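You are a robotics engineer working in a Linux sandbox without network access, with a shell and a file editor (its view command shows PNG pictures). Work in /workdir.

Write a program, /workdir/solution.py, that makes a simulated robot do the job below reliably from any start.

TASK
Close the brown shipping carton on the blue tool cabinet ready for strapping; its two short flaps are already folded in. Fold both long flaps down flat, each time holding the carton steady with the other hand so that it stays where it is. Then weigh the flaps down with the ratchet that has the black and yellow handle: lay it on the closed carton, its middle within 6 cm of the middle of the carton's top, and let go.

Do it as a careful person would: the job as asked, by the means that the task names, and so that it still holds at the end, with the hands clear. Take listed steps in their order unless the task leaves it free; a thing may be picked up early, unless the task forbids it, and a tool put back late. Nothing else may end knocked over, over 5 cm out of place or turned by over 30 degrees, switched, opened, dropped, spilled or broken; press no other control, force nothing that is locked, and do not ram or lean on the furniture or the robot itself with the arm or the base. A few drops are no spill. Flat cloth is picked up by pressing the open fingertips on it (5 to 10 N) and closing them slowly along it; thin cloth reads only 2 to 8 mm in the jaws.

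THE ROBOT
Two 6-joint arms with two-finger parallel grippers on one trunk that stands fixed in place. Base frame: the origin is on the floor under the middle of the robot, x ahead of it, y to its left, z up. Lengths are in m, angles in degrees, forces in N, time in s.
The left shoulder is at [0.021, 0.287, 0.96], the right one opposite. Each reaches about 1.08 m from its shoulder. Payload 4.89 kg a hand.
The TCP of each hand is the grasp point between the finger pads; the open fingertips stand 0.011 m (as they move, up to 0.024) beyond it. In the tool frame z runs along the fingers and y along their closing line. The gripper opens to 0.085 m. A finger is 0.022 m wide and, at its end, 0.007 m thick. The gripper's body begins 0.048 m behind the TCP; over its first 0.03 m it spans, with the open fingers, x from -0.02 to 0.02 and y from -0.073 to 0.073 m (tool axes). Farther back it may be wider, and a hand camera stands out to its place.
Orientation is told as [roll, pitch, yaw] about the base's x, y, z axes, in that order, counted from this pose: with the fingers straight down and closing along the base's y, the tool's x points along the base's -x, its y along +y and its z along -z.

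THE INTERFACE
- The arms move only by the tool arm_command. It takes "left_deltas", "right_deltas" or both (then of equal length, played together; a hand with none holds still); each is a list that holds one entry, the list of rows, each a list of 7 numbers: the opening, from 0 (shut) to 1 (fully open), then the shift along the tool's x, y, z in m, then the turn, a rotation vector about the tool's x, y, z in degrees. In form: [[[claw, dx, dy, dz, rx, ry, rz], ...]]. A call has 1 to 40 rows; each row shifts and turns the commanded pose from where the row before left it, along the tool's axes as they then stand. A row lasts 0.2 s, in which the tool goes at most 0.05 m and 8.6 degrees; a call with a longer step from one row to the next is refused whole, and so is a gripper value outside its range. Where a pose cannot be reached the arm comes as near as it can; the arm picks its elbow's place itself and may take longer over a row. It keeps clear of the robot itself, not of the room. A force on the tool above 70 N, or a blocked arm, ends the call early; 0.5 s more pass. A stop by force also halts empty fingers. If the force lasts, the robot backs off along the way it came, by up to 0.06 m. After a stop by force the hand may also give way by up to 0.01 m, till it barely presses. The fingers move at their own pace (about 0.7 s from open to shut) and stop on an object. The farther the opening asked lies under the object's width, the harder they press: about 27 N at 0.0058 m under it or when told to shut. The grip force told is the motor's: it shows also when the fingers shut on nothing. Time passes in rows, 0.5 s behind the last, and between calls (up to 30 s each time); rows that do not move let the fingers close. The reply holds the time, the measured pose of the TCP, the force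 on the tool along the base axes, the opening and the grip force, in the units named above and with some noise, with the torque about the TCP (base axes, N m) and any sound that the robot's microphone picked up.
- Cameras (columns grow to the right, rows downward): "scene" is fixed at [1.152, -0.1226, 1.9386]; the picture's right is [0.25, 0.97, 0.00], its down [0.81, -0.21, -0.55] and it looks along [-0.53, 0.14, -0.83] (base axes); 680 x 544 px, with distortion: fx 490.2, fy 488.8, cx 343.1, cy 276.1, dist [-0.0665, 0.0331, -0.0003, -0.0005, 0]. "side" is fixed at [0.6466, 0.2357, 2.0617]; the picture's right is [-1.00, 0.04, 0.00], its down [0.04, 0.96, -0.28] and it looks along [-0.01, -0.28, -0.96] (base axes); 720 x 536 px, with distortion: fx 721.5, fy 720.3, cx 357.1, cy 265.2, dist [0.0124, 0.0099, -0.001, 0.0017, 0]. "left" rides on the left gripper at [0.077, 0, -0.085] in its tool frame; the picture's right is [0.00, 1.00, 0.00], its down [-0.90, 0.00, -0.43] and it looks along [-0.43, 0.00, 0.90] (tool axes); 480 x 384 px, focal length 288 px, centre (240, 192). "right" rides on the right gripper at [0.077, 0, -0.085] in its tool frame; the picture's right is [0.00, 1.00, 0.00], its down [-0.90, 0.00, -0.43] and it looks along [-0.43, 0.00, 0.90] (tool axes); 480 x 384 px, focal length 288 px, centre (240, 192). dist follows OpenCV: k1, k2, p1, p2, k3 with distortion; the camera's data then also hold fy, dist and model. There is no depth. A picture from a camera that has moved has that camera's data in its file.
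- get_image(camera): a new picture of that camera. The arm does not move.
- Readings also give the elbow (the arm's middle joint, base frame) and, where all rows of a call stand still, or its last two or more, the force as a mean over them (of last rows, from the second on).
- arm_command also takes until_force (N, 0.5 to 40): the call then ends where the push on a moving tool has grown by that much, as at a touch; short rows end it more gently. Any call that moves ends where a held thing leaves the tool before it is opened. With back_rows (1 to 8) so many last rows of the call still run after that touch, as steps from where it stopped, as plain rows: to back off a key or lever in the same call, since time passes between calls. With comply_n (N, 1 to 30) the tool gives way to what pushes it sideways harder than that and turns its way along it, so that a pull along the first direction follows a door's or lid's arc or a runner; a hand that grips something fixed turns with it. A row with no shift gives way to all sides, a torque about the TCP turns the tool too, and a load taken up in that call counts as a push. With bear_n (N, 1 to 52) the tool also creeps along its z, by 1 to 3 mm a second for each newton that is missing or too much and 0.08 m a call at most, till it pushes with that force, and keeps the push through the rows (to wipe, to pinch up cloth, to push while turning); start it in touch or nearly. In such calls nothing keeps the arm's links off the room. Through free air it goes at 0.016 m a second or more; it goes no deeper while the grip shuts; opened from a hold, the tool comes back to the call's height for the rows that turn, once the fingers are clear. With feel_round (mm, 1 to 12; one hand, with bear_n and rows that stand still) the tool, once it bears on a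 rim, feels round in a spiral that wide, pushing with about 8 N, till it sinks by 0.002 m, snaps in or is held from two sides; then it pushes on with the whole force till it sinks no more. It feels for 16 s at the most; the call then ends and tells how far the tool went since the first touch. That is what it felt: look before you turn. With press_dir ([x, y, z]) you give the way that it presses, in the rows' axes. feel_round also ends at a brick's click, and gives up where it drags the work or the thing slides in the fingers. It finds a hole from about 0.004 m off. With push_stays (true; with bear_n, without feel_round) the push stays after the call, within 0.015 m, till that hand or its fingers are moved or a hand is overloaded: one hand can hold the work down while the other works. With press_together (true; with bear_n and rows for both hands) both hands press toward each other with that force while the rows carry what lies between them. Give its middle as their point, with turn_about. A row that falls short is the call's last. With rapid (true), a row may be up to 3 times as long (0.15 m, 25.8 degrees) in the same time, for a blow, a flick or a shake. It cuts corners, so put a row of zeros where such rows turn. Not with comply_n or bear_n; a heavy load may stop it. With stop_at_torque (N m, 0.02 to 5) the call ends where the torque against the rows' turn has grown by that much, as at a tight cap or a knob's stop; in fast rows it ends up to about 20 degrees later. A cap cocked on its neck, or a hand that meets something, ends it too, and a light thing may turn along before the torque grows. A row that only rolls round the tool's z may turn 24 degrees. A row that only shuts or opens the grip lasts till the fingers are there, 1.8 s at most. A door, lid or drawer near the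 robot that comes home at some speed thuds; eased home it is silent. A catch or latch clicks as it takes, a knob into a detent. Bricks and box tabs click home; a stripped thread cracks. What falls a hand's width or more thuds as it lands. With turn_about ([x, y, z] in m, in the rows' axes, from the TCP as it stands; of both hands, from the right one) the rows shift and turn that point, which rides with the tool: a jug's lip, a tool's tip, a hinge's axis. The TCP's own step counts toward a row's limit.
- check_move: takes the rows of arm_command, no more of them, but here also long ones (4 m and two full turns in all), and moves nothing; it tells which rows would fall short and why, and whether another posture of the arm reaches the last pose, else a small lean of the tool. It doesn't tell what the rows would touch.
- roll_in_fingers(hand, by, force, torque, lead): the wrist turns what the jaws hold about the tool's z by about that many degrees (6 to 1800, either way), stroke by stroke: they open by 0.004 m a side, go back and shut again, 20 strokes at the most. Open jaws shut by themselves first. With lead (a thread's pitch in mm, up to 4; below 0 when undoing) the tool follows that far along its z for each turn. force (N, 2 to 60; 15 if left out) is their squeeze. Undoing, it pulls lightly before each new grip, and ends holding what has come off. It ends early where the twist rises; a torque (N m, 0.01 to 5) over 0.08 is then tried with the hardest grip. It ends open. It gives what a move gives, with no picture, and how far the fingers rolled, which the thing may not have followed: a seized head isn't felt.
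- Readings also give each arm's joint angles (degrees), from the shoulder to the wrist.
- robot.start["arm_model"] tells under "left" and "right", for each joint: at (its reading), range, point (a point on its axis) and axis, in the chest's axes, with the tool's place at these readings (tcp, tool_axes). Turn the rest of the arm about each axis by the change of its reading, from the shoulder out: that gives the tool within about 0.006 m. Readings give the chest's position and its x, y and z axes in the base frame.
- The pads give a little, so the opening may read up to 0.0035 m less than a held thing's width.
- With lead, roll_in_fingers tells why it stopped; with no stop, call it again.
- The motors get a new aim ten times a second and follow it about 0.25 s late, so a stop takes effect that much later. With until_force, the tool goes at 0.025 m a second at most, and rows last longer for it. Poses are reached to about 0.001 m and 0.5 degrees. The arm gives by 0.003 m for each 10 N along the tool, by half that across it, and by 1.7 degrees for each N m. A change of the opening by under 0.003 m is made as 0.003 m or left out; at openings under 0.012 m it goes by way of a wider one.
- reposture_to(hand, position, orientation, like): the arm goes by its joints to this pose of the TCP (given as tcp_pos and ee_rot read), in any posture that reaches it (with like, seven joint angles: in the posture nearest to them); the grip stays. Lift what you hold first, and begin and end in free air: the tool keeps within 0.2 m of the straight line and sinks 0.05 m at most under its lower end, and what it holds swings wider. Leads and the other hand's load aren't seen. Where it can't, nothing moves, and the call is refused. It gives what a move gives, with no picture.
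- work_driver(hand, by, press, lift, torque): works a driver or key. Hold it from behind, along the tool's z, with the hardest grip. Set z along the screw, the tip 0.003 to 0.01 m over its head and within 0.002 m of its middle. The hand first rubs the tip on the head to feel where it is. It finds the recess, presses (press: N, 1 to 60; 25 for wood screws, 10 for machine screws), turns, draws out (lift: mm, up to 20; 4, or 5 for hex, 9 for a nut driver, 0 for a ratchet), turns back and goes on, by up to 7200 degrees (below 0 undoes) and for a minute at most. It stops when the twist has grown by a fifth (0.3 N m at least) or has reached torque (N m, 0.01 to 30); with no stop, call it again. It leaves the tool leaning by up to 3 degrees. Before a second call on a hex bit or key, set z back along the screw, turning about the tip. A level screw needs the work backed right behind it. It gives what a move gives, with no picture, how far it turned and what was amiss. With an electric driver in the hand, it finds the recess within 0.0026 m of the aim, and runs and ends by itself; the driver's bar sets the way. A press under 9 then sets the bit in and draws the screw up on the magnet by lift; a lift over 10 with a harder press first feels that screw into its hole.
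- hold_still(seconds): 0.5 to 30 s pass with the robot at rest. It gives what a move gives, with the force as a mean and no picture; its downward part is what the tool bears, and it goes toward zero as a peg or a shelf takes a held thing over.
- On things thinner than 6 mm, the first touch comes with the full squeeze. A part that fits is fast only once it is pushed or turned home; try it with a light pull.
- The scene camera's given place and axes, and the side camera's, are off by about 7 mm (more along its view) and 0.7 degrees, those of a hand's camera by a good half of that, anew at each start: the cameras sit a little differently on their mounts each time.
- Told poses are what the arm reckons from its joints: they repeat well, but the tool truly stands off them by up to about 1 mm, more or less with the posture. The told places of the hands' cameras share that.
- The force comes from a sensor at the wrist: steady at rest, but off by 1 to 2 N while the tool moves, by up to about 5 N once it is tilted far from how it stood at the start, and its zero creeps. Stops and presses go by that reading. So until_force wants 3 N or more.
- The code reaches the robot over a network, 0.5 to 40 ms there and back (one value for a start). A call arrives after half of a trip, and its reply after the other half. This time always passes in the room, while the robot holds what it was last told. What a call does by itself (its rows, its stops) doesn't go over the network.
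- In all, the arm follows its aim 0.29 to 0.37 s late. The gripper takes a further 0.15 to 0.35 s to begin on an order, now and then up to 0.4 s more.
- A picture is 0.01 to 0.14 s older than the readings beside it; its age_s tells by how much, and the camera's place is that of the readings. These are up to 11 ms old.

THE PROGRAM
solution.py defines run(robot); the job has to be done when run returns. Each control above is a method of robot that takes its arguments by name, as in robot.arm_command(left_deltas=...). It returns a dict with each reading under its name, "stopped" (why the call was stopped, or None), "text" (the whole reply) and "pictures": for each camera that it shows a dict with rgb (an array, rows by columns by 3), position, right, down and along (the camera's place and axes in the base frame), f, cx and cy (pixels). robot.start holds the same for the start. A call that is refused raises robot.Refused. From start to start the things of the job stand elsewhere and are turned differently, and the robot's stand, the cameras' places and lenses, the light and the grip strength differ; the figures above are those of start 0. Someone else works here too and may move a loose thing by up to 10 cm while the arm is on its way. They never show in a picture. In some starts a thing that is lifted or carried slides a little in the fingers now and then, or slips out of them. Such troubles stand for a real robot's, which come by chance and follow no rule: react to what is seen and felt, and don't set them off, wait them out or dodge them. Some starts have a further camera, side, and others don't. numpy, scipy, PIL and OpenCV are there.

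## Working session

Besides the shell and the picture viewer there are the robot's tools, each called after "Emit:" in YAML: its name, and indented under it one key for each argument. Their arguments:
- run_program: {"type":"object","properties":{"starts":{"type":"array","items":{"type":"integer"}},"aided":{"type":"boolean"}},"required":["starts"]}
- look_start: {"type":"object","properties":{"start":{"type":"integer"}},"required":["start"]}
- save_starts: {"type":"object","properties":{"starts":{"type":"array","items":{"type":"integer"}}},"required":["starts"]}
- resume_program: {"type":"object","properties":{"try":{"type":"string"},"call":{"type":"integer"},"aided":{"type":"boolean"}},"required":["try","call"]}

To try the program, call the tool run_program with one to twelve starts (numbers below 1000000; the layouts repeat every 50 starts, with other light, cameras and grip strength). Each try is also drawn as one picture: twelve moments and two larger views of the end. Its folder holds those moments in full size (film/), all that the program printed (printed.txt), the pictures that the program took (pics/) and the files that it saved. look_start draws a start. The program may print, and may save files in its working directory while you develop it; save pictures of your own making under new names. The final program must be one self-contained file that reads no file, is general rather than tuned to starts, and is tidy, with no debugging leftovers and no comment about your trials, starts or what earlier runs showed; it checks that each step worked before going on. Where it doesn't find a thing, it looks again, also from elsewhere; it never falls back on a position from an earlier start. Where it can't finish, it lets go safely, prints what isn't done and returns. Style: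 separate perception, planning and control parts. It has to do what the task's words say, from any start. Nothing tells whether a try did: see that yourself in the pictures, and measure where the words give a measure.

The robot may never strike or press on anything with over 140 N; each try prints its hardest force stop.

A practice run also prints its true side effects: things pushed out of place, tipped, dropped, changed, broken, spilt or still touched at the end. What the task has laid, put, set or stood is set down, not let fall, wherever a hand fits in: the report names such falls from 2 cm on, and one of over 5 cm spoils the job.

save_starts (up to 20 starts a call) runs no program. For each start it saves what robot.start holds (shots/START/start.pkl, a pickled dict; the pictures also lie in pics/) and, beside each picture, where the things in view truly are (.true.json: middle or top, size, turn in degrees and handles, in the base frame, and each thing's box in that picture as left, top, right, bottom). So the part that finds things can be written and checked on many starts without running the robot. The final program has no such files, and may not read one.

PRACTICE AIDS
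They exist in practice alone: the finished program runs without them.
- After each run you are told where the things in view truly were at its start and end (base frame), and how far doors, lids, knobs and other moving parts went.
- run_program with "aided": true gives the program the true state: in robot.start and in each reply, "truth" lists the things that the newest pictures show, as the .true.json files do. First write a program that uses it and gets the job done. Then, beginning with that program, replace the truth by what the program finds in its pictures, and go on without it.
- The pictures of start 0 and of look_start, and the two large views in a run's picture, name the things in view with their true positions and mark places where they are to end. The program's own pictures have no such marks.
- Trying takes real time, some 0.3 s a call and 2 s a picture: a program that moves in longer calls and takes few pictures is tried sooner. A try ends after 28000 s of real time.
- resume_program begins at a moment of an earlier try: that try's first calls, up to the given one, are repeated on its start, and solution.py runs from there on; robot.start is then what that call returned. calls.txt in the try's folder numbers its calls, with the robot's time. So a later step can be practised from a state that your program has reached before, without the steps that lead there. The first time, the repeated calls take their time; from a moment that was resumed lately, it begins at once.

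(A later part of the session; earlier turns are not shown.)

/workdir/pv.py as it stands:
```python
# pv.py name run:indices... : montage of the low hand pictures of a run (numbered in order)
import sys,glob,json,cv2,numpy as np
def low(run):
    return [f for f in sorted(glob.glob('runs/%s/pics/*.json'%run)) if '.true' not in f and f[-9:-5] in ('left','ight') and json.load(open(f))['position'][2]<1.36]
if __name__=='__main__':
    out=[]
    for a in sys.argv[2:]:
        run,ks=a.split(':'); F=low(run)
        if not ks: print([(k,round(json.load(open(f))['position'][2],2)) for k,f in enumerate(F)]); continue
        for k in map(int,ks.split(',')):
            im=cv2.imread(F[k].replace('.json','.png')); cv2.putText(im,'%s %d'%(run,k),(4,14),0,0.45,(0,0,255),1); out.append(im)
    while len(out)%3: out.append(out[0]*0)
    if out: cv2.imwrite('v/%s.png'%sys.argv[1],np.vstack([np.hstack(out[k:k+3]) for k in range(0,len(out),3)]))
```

Emit:
resume_program:
  try: "021_start77"
  call: 88
  aided: true

```text
start 77: the program ran to its end; ended at 719 s after 255 calls; force stops 0; side effects: none; picture: runs/024_start77/film.png
truly, at the start (base frame, m): empty shipping carton middle [0.848, 0.058, 1.051], turned -166.0 degrees; empty shipping carton front flap middle [0.828, 0.135, 1.192], turned to -35.2 degrees (shut -90.0, open 60.0); empty shipping carton back flap middle [0.868, -0.02, 1.192], turned to -35.2 degrees (shut -90.0, open 60.0); ratchet middle [0.884, -0.152, 0.976], turned 175.0 degrees
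truly, at the end (base frame, m): empty shipping carton middle [0.85, 0.057, 1.051], turned -166.0 degrees; empty shipping carton front flap middle [0.836, 0.111, 1.147], turned to -90.0 degrees (shut -90.0, open 60.0); empty shipping carton back flap middle [0.864, 0.002, 1.147], turned to -90.0 degrees (shut -90.0, open 60.0); ratchet middle [0.951, -0.074, 0.976], turned -152.0 degrees
truly, parts that move: empty shipping carton front flap turns from -90 (shut) to 60 (open) degrees: -35.2 at the start, -90 to -35.2 on the way, -90 at the end; empty shipping carton back flap turns from -90 (shut) to 60 (open) degrees: -35.2 at the start, -90 to -35.2 on the way, -90 at the end; empty shipping carton right flap turns from -90 (shut) to 60 (open) degrees: -90 at the start, -90 to -90 on the way, -90 at the end; top tool cabinet drawer slides from 0 (shut) to 375 (open) mm: 0 at the start, 0 to 0 on the way, 0 at the end; empty shipping carton left flap turns from -90 (shut) to 60 (open) degrees: -90 at the start, -90 to -90 on the way, -90 at the end; second tool cabinet drawer slides from 0 (shut) to 375 (open) mm: 0 at the start, 0 to 0 on the way, 0 at the end; third tool cabinet drawer slides from 0 (shut) to 375 (open) mm: 0 at the start, 0 to 0 on the way, 0 at the end
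Setback: the ratchet had to be shoved to where it can be taken.
Setback: the ratchet had to be shoved to where it can be taken.
Setback: the ratchet had to be shoved to where it can be taken.
Setback: the ratchet slipped out of the fingers.
Setback: the ratchet had to be shoved to where it can be taken.
Setback: the ratchet slipped out of the fingers.
Setback: the ratchet slipped out of the fingers.
Setback: the ratchet slipped out of the fingers.
Setback: the ratchet slipped out of the fingers.
Setback: the ratchet slipped out of the fingers.
Setback: the ratchet slipped out of the fingers.
Setback: the ratchet slipped out of the fingers.
Setback: the ratchet slipped out of the fingers.
Setback: the ratchet slipped out of the fingers.
Setback: the ratchet slipped out of the fingers.
Setback: the ratchet slipped out of the fingers.
Not done: the flaps are down, but the ratchet has not been laid in the middle of the top.
```

Emit:
resume_program:
  try: "021_start89"
  call: 88
  aided: true

```text
start 89: the program ran to its end; ended at 410 s after 86 calls; force stops 0; side effects: none; picture: runs/025_start89/film.png
truly, at the start (base frame, m): empty shipping carton middle [0.612, -0.041, 1.051], turned -92.0 degrees; empty shipping carton front flap middle [0.532, -0.037, 1.192], turned to -35.2 degrees (shut -90.0, open 60.0); empty shipping carton back flap middle [0.692, -0.044, 1.192], turned to -35.2 degrees (shut -90.0, open 60.0); ratchet middle [0.63, 0.19, 0.976], turned -172.0 degrees; empty shipping carton right flap middle [0.607, -0.147, 1.142], turned to -90.0 degrees (shut -90.0, open 60.0); empty shipping carton left flap middle [0.617, 0.065, 1.142], turned to -90.0 degrees (shut -90.0, open 60.0); aluminium block middle [0.609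, -0.101, 1.016], turned 178.0 degrees
truly, at the end (base frame, m): empty shipping carton middle [0.614, -0.043, 1.051], turned -93.0 degrees; empty shipping carton front flap middle [0.557, -0.04, 1.147], turned to -90.0 degrees (shut -90.0, open 60.0); empty shipping carton back flap middle [0.67, -0.046, 1.147], turned to -90.0 degrees (shut -90.0, open 60.0); ratchet middle [0.61, -0.046, 1.165], turned 177.0 degrees; empty shipping carton right flap middle [0.609, -0.149, 1.142], turned to -90.0 degrees (shut -90.0, open 60.0); spray bottle trigger middle [0.476, 0.564, 1.105], turned to -0.0 degrees (shut 0.0, open 20.0)
truly, parts that move: empty shipping carton front flap turns from -90 (shut) to 60 (open) degrees: -35.2 at the start, -90 to -35.2 on the way, -90 at the end; empty shipping carton back flap turns from -90 (shut) to 60 (open) degrees: -35.2 at the start, -90 to -35.2 on the way, -90 at the end; empty shipping carton right flap turns from -90 (shut) to 60 (open) degrees: -90 at the start, -90 to -90 on the way, -90 at the end; empty shipping carton left flap turns from -90 (shut) to 60 (open) degrees: -90 at the start, -90 to -90 on the way, -90 at the end; spray bottle trigger turns from 0 (shut) to 20 (open) degrees: -0 at the start, -0 to -0 on the way, -0 at the end; top tool cabinet drawer slides from 0 (shut) to 375 (open) mm: 0 at the start, 0 to 0 on the way, 0 at the end; second tool cabinet drawer slides from 0 (shut) to 375 (open) mm: 0 at the start, 0 to 0 on the way, 0 at the end
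Setback: the ratchet had to be shoved to where it can be taken.
Setback: the ratchet had to be shoved to where it can be taken.
Setback: the ratchet does not show where it lay.
Setback: the ratchet had to be shoved to where it can be taken.
Done: the carton is closed and the ratchet lies on it.
```

```bash
cd /workdir && grep -v "survey\|None err" runs/024_start77/log.txt | grep -v " 38[0-9]\.\| 39[0-9]\." | cut -c1-160 | head -90
```

```text
  ratchet scene (array([865.5, -81.8, 962.9]), '-163') err [3.5 7.1 0.8]
    [178] play right 19  [ 855.2 -178.4 1106.9] [ 36.4 -11.9 -57.9] w 85.2 F [-0.9, 0.2, 0.4] o [2.2, 0.2, 0.7] 0.3 
  ratchet right (array([865.4, -73.1, 962.9]), '-164') err [ 1.3 -1.3  0.5]
    [191] play right 18  [ 765.7 -113.7 1071.8] [ 23.9   7.3 106.4] w 0.0 F [-0.4, -0.3, 0.1] o [2.7, 0.1, 0.8] 0.1 
    [194] play right 12 [6.0] [ 765.9 -113.9 1019.7] [ 23.9   7.2 106.2] w 0.0 F [-0.4, -0.4, 1.0] o [2.4, -0.1, 0.4] 0.0 
    [199] play right 23 [3.5] [ 744.7 -120.3 1020. ] [ 23.9   7.2 106.2] w 0.0 F [0.3, 0.1, -0.4] o [2.5, 0.2, 0.5] 0.1 
    [206] play right 32 [3.5] [ 744.9 -120.   988.9] [ 23.9   7.2 106.2] w 0.0 F [0.4, 0.1, 0.4] o [2.2, 0.0, 0.2] 0.0 
    [210] play right 22 [12.0] [ 797.7 -124.2  991.6] [ 23.9   6.9 106.5] w 0.0 F [0.6, -0.2, 0.2] o [2.4, 0.3, 1.2] 0.0 stopped in row 15 (right hand): the for
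PRINT rake r lean 25 cos 0.8 len 75
PRINT Setback: the ratchet had to be shoved to where it can be taken.
    [212] play right 6  [ 790.  -125.8 1070.8] [ 23.9   6.9 106.5] w 0.0 F [-0.2, -0.7, -0.4] o [2.5, 0.1, 1.2] 0.0 
  ratchet scene (array([895. , -80. , 962.2]), '-159') err [2.4 6.6 0.9]
    [224] play right 19  [ 884.9 -174.2 1107.2] [ 36.3 -12.1 -57.7] w 85.2 F [-0.9, 0.2, 0.4] o [2.2, 0.3, 0.1] 0.1 
  ratchet right (array([893.5, -72.2, 962.2]), '-159') err [ 1.2 -1.3  0.6]
    [238] play right 17  [ 789.1 -118.5 1072.8] [ 20.2 -13.3 108.2] w 0.0 F [-0.7, 0.1, 0.2] o [2.4, 0.3, 0.5] 0.2 
    [241] play right 12 [6.0] [ 789.2 -118.2 1020.8] [ 20.2 -13.3 108.2] w 0.0 F [-0.9, 0.1, 0.7] o [2.5, 0.4, 0.5] 0.1 
    [246] play right 24 [3.5] [ 768.3 -125.9 1020.5] [ 20.2 -13.3 108.2] w 0.0 F [-0.3, 0.0, -0.1] o [2.4, 0.6, 0.2] 0.0 
    [253] play right 32 [3.5] [ 769.1 -124.9  991.2] [ 20.2 -13.3 108.2] w 0.0 F [-0.6, 0.0, 0.8] o [2.5, 0.5, 0.2] 0.0 
    [257] play right 17 [12.0] [ 835.5 -129.9  992.2] [ 20.3 -13.3 108.1] w 0.0 F [-2.1, 0.2, 0.0] o [2.3, 0.7, 0.3] 0.1 
PRINT rake r lean 24 cos 0.8 len 50
PRINT Setback: the ratchet had to be shoved to where it can be taken.
    [259] play right 6  [ 828.2 -133.1 1071.9] [ 20.2 -13.4 108.1] w 0.0 F [-0.5, -0.2, -0.2] o [2.4, 0.6, 0.2] 0.1 
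  ratchet right (array([932.8, -76.3, 962.7]), '-154') err [2.9 5.6 0.2]
  ratchet scene (array([932.2, -77.4, 962.7]), '-154') err [4.  6.2 0.1]
    [272] play right 19  [ 920.6 -168.9 1107.3] [ 36.2 -12.  -57.8] w 85.2 F [-0.9, -0.3, 0.2] o [1.9, 0.5, -0.1] 0.0 
  ratchet right (array([930.7, -69.7, 962.7]), '-154') err [ 1.9 -1.3  0.2]
    [285] play right 17  [ 830.6 -125.3 1071.9] [ 21.4 -11.  113.7] w 0.0 F [-0.7, 0.0, 0.1] o [2.3, 0.0, 0.6] 0.0 
    [288] play right 12 [6.0] [ 830.6 -124.8 1020.5] [ 21.4 -11.1 113.6] w 0.0 F [-0.6, -0.8, 0.3] o [2.1, 0.3, 0.7] 0.1 
    [293] play right 23 [3.5] [ 811.8 -134.  1020.5] [ 21.4 -11.1 113.6] w 0.0 F [0.2, 0.2, 0.1] o [2.4, 0.3, 0.6] 0.1 
    [300] play right 32 [3.5] [ 811.5 -132.6  990.2] [ 21.4 -11.1 113.6] w 0.0 F [-0.9, 0.3, 1.2] o [2.2, 0.2, 0.3] 0.1 
    [304] play right 16 [12.0] [ 859.1 -131.8  991.6] [ 21.5 -10.7 113.7] w 0.0 F [-3.4, -2.4, 0.7] o [2.4, -0.1, 0.4] 0.1 stopped in row 14 (right hand): the f
PRINT rake r lean 24 cos 0.8 len 50
PRINT Setback: the ratchet had to be shoved to where it can be taken.
    [306] play right 6  [ 851.9 -133.6 1071.1] [ 21.8 -11.2 113.7] w 0.0 F [-0.4, -0.2, -0.6] o [2.4, 0.1, 0.4] 0.0 
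  ratchet right (array([951.1, -75.2, 962.8]), '-152') err [ 4.2  3.6 -0.8]
  ratchet scene (array([952.5, -77.2, 962.8]), '-150') err [3.9 6.  0.8]
    [318] play right 19  [ 940.5 -165.4 1107.2] [ 36.4 -11.8 -57.8] w 85.2 F [-1.4, -0.1, -0.1] o [2.1, -0.1, 0.1] 0.0 
  ratchet right (array([950.7, -69.1, 962.8]), '-150') err [ 1.6 -1.9  0.9]
    [321] play right 4  [ 940.5 -165.4 1108.1] [ 36.5 -11.9 -57.8] w 42.3 F [-1.2, 0.2, 0.1] o [2.4, -0.2, 0.4] 0.1 
    [324] play right 15  [ 910.7 -100.  1075. ] [ 30.3 -24.9  24.8] w 42.3 F [-0.7, -0.1, 0.1] o [2.4, -0.3, 0.7] 0.1 
    [327] play right 9 [6.0] [ 911.3 -100.3 1034.6] [ 30.3 -24.4  24.7] w 42.3 F [-0.9, 0.0, 0.6] o [2.0, -0.2, 0.6] 0.1 
  collar 4.4
    [329] play right 9 [6.0] [911.  -99.2 995.4] [ 29.9 -24.7  24.5] w 42.3 F [-0.7, 0.2, 0.6] o [2.3, -0.2, 0.6] 0.1 
  collar 4.3
    [332] play right 4  [911.1 -99.4 995.3] [ 29.8 -24.8  24.5] w 13.6 F [-0.2, -0.2, 0.3] o [2.3, -0.3, 0.3] 0.0 
    [333] play right 28  [ 918.4 -128.8 1018.8] [ 29.9 -24.7  24.5] w 0.0 F [-1.1, 0.2, 0.3] o [2.3, 0.1, -0.1] 0.1 stopped in row 3 (right hand): the held thin
PRINT Setback: the ratchet slipped out of the fingers.
    [336] play right 12  [ 918.5 -130.4 1227.5] [ 29.8 -24.8  24.5] w 0.0 F [-0.8, -0.1, 0.2] o [1.9, -0.3, -0.1] 0.1 
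  ratchet right (array([951.6, -74.1, 962.9]), '-151') err [2.2 3.5 0.8]
  ratchet scene (array([952.3, -76.6, 962.9]), '-151') err [2.9 6.  1. ]
    [348] play right 19  [ 940.3 -164.6 1108.2] [ 36.4 -11.9 -57.8] w 85.2 F [-0.5, -0.3, 0.2] o [2.4, -0.3, 0.7] 0.1 
  ratchet right (array([950.6, -68.5, 962.9]), '-151') err [ 0.6 -2.   1.2]
    [361] play right 18  [ 849.8 -123.8 1070.7] [  9.7 -17.4 119.3] w 0.0 F [-0.8, -0.4, 0.5] o [2.6, 0.0, 0.4] 0.0 
    [364] play right 12 [6.0] [ 849.9 -123.3 1020. ] [  9.8 -17.5 119.2] w 0.0 F [-1.0, -0.1, 0.9] o [2.7, 0.3, 0.2] 0.1 
    [370] play right 24 [3.5] [ 831.2 -134.6 1019.3] [  9.8 -17.5 119.2] w 0.0 F [-0.3, 0.2, 0.5] o [2.6, 0.3, 0.3] 0.0 
    [377] play right 32 [3.5] [ 831.2 -134.1  990.1] [  9.8 -17.4 119.2] w 0.0 F [-0.6, 0.3, 0.6] o [2.5, 0.4, 0.3] 0.0 
    [380] play right 14 [12.0] [ 856.5 -126.   991.5] [  9.4 -16.8 119.2] w 0.0 F [-3.6, -2.2, 1.6] o [2.9, 0.0, 0.3] 0.0 stopped in row 9 (right hand): the for
PRINT rake r lean 20 cos 0.8 len 35
PRINT Setback: the ratchet had to be shoved to where it can be taken.
    [381] play right 6  [ 848.8 -129.7 1071.1] [  9.7 -17.5 119.2] w 0.0 F [-0.5, -0.4, -0.3] o [2.5, 0.4, 0.5] 0.1 
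  ratchet right (array([951.6, -75.3, 962.5]), '-152') err [ 3.8  4.  -0.7]
  ratchet scene (array([953. , -77. , 962.5]), '-150') err [3.4 6.1 0.7]
    [394] play right 19  [ 941.4 -167.8 1108.1] [ 36.3 -12.  -57.9] w 85.2 F [-0.9, -0.4, 0.1] o [2.0, -0.1, 0.2] 0.1 
  ratchet right (array([950.8, -69.2, 962.5]), '-150') err [ 1.5 -1.8  0.6]
    [396] play right 4  [ 941.3 -167.9 1108.6] [ 36.3 -12.1 -57.8] w 42.3 F [-0.8, -0.6, 0.3] o [2.1, 0.0, 0.3] 0.0 
    [400] play right 15  [ 910.9  -99.4 1075. ] [ 29.7 -24.7  24.4] w 42.3 F [-1.4, -0.5, 0.7] o [2.5, 0.0, 0.4] 0.0 
    [403] play right 10 [6.0] [ 910.8  -99.  1034.9] [ 30.2 -24.9  24.2] w 42.3 F [-1.6, 0.0, 1.1] o [2.6, 0.0, 0.6] 0.1 
  collar 3.8
    [406] play right 10 [6.0] [911.1 -99.8 994.4] [ 30.4 -24.6  24.7] w 42.3 F [-1.0, -0.5, 0.4] o [2.6, -0.2, 0.5] 0.0 
  collar 4.6
    [408] play right 4  [911.1 -99.9 994.6] [ 30.4 -24.6  24.7] w 13.9 F [-0.6, -0.9, 0.8] o [2.2, -0.2, 0.3] 0.0 
    [409] play right 28  [ 918.1 -128.7 1019. ] [ 29.8 -24.7  24.3] w 0.0 F [-1.1, 0.0, 0.5] o [2.8, 0.0, 0.5] 0.0 stopped in row 3 (right hand): the held thing
PRINT Setback: the ratchet slipped out of the fingers.
    [412] play right 12  [ 918.2 -129.  1228.1] [ 29.7 -24.7  24.3] w 0.0 F [-1.3, 0.0, -0.3] o [2.5, -0.1, 0.6] 0.0 
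  ratchet right (array([952.7, -74.7, 962.8]), '-152') err [ 2.5  4.  -1.2]
  ratchet scene (array([952.4, -77.7, 962.8]), '-150') err [4.2 6.5 0.8]
    [424] play right 19  [ 939.3 -165.4 1106.7] [ 36.5 -11.8 -57.7] w 84.8 F [-0.7, -0.4, 0.7] o [2.1, 0.1, 0.4] 0.1 
  ratchet right (array([950.5, -70.3, 962.8]), '-150') err [ 2.3 -1.   0.6]
    [427] play right 4  [ 939.4 -165.4 1106.5] [ 36.4 -11.9 -57.7] w 42.3 F [-0.9, -0.4, 0.4] o [2.3, -0.4, 0.4] 0.2 
    [430] play right 15  [ 910.2 -100.8 1075.1] [ 30.  -24.7  24.3] w 42.3 F [-1.4, -0.7, 0.6] o [2.0, 0.0, 0.4] 0.1 
    [433] play right 10 [6.0] [ 909.9 -100.7 1035.2] [ 30.1 -25.   24.4] w 42.3 F [-1.4, 0.1, 0.8] o [2.3, -0.1, 0.5] 0.0 
  collar 3.7
    [436] play right 10 [6.0] [ 910.3 -100.9  994.9] [ 30.1 -25.   24.4] w 42.3 F [-1.0, 0.3, 0.7] o [2.1, 0.2, 0.5] 0.1 
  collar 4.2
    [438] play right 4  [ 910.5 -101.1  995.2] [ 30.  -24.8  24.3] w 13.6 F [-0.1, -0.8, 1.9] o [1.9, -0.2, 0.6] 0.0 
    [439] play right 28  [ 918.1 -128.2 1018.4] [ 30.  -24.8  24.3] w 0.0 F [-1.0, -0.2, 0.3] o [2.5, 0.1, 0.3] 0.0 stopped in row 3 (right hand): the held thin
PRINT Setback: the ratchet slipped out of the fingers.
    [442] play right 12  [ 917.1 -129.6 1228.4] [ 30.  -24.9  24.3] w 0.0 F [-1.1, -0.5, 0.3] o [2.0, 0.1, 0.3] 0.0 
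  ratchet right (array([952.4, -75.3, 962.8]), '-152') err [ 2.6  3.5 -1.2]
  ratchet scene (array([953.2, -78. , 962.8]), '-150') err [3.2 6.2 1. ]
```

```bash
cd /workdir && grep "PRINT\|\[12.0\]\|collar\|ratchet \(left\|right\) (" runs/025_start89/log.txt | cut -c1-170; python3 pv.py a 025_start89: 024_start77:;  python3 pv.py a 025_start89:0,1,2,3,4,5 024_start77:0,3,5
```

```text
  ratchet left (array([626.2, 135.5, 957.6]), '176') err [2.7 1.7 0.1]
  ratchet left (array([629. , 131.9, 957.6]), '176') err [-0.4  5.1  0.3]
    [219] play left 26 [12.0] [658.6 197.6 992.2] [-24.9   1.5 -93.7] w 0.0 F [1.8, -0.2, 0.7] o [0.2, 0.4, -0.1] 0.0 
PRINT rake l lean 25 cos 0.8 len 100
PRINT Setback: the ratchet had to be shoved to where it can be taken.
  ratchet left (array([555. , 147.8, 957.2]), '-164') err [1.8 2.8 0.9]
  ratchet left (array([558. , 146.9, 957.2]), '-165') err [-0.9  4.4 -0.2]
    [270] play left 13 [12.0] [627.2 192.9 986.5] [-14.4  -3.8 -75.5] w 0.0 F [2.5, 0.0, 0.1] o [-0.8, 0.0, -0.2] 0.0 
PRINT rake l lean 15 cos 0.8 len 35
PRINT Setback: the ratchet had to be shoved to where it can be taken.
  ratchet left (array([526.6, 137.7, 957.1]), '-155') err [ 0.1 10.9  5.1]
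  ratchet left (array([525.1, 144. , 957.1]), '-160') err [-0.6  4.4  0.4]
  collar 12.0
PRINT Setback: the ratchet does not show where it lay.
  ratchet left (array([527.1, 137.6, 957.1]), '-155') err [-0.3 11.2  5.3]
  ratchet right (array([524.4, 147.9, 957.1]), '-160') err [-1.3  0.6 -0.3]
    [358] play left 14 [12.0] [600.4 193.8 985.6] [  0.5  -0.5 -70. ] w 0.0 F [2.6, 1.6, -0.7] o [-0.3, 0.2, -0.2] 0.0 stopped in row 14 (left hand): the force on the too
PRINT rake l lean 0 cos 0.8 len 35
PRINT Setback: the ratchet had to be shoved to where it can be taken.
  ratchet left (array([500.9, 142.1, 957.5]), '-154') err [-0.   4.4 -0.3]
  collar 2.4
  collar 0.8
  ratchet left (array([ 609.3,  -44.2, 1145.6]), '176') err [ 0.8 -1.7 -0.8]
  ratchet right (array([ 611.1,  -52.7, 1145.6]), '176') err [-1.5  6.6 -1.4]
PRINT Done: the carton is closed and the ratchet lies on it.
[(0, 1.23), (1, 1.24), (2, 1.24), (3, 1.14), (4, 1.15), (5, 1.24), (6, 1.05), (7, 1.01), (8, 1.24)]
[(0, 1.2), (1, 1.2), (2, 1.2), (3, 1.2), (4, 1.06), (5, 1.02), (6, 1.21), (7, 1.2), (8, 1.06), (9, 1.02), (10, 1.2), (11, 1.06), (12, 1.02), (13, 1.2), (14, 1.06), (15, 1.02), (16, 1.2), (17, 1.06), (18, 1.02), (19, 1.21), (20, 1.06), (21, 1.02), (22, 1.21), (23, 1.06), (24, 1.02), (25, 1.2), (26, 1.06), (27, 1.02), (28, 1.21), (29, 1.06), (30, 1.02), (31, 1.2), (32, 1.06), (33, 1.02), (34, 1.2), (35, 1.06), (36, 1.02), (37, 1.2), (38, 1.06), (39, 1.02)]
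```

View /workdir/v/a.png

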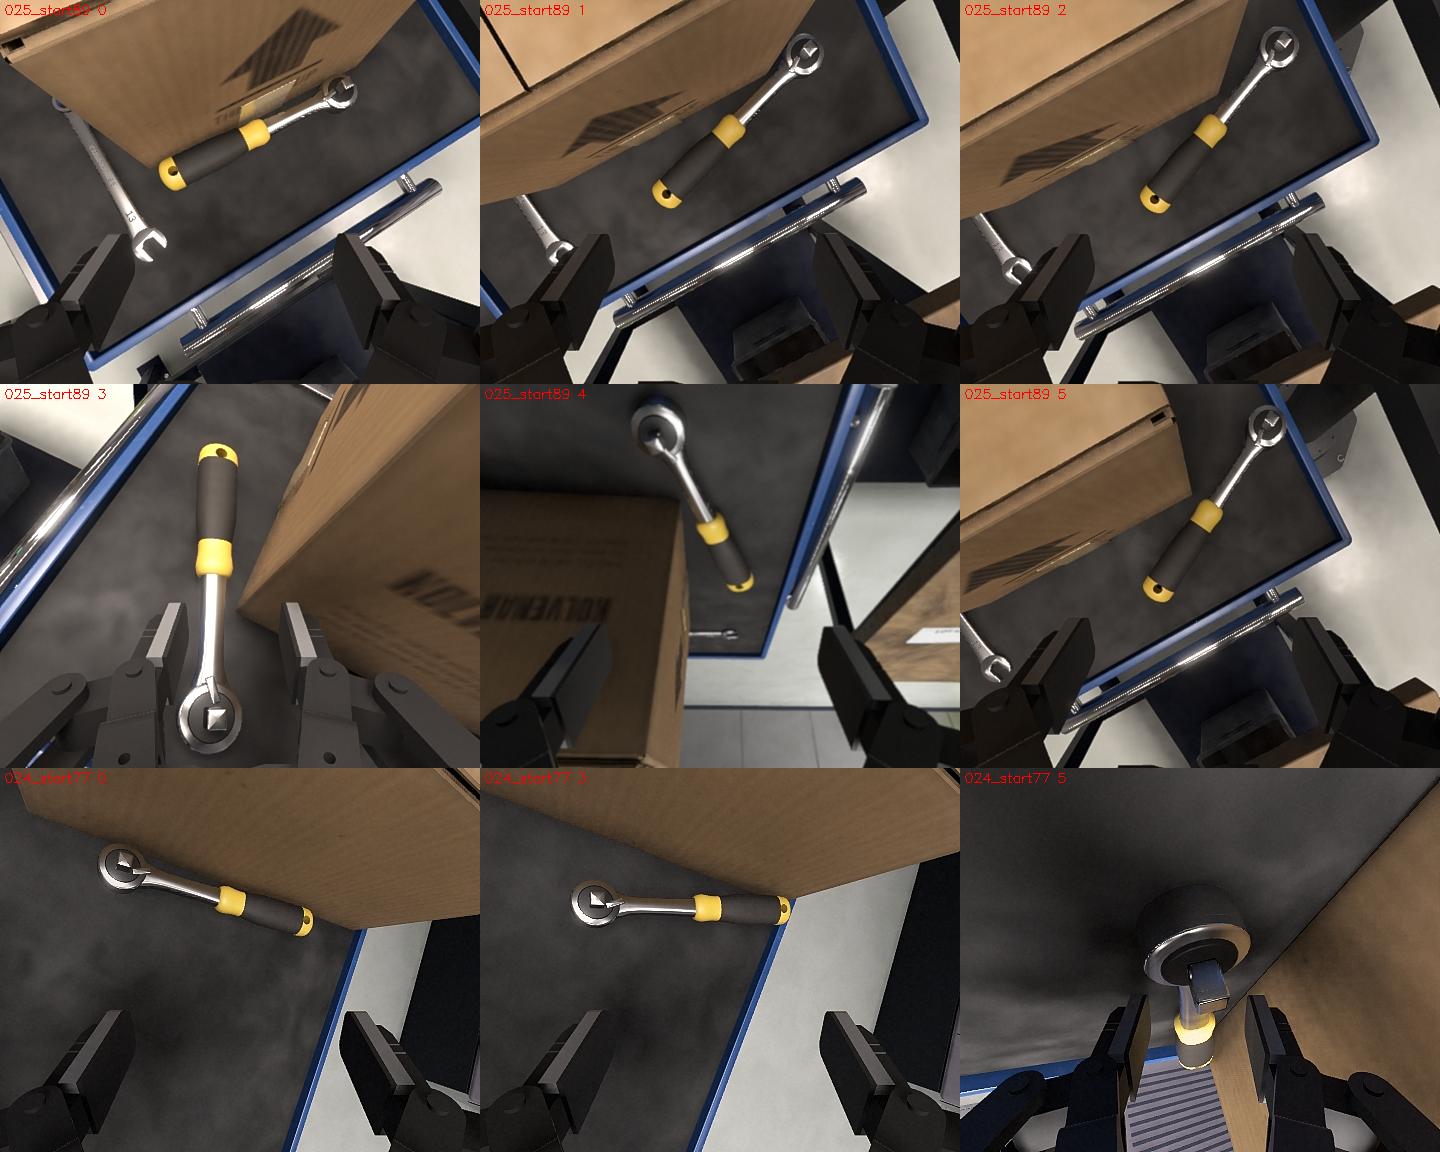

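```bash
cd /workdir; ls; cat build.sh; wc -l src/*
```

```text
build.sh
dbg
dev.py
exp_common.py
lg.py
mont.py
pics
pv.py
runs
shots
solution.py
src
start0
summ.py
t_clut.py
t_col.py
t_dbg.py
t_expo.py
t_mask.py
t_moved.py
t_plan.py
t_rake.py
t_rise.py
t_see.py
t_yel.py
v
#!/bin/bash
# build.sh [debug tails...]
cd /workdir
python3 - "$@" <<'PY'
import sys,glob
s='\n\n\n'.join(open(f).read().strip('\n') for f in sorted(glob.glob('src/*.py')))+'\n'
for t in sys.argv[1:]: s+=open('dbg/%s.py'%t).read()
open('solution.py','w').write(s); compile(s,'solution.py','exec'); print(s.count('\n'),'lines')
PY
  198 src/a_head.py
  329 src/b_see.py
  413 src/c_plan.py
  395 src/d_control.py
 1335 total
```

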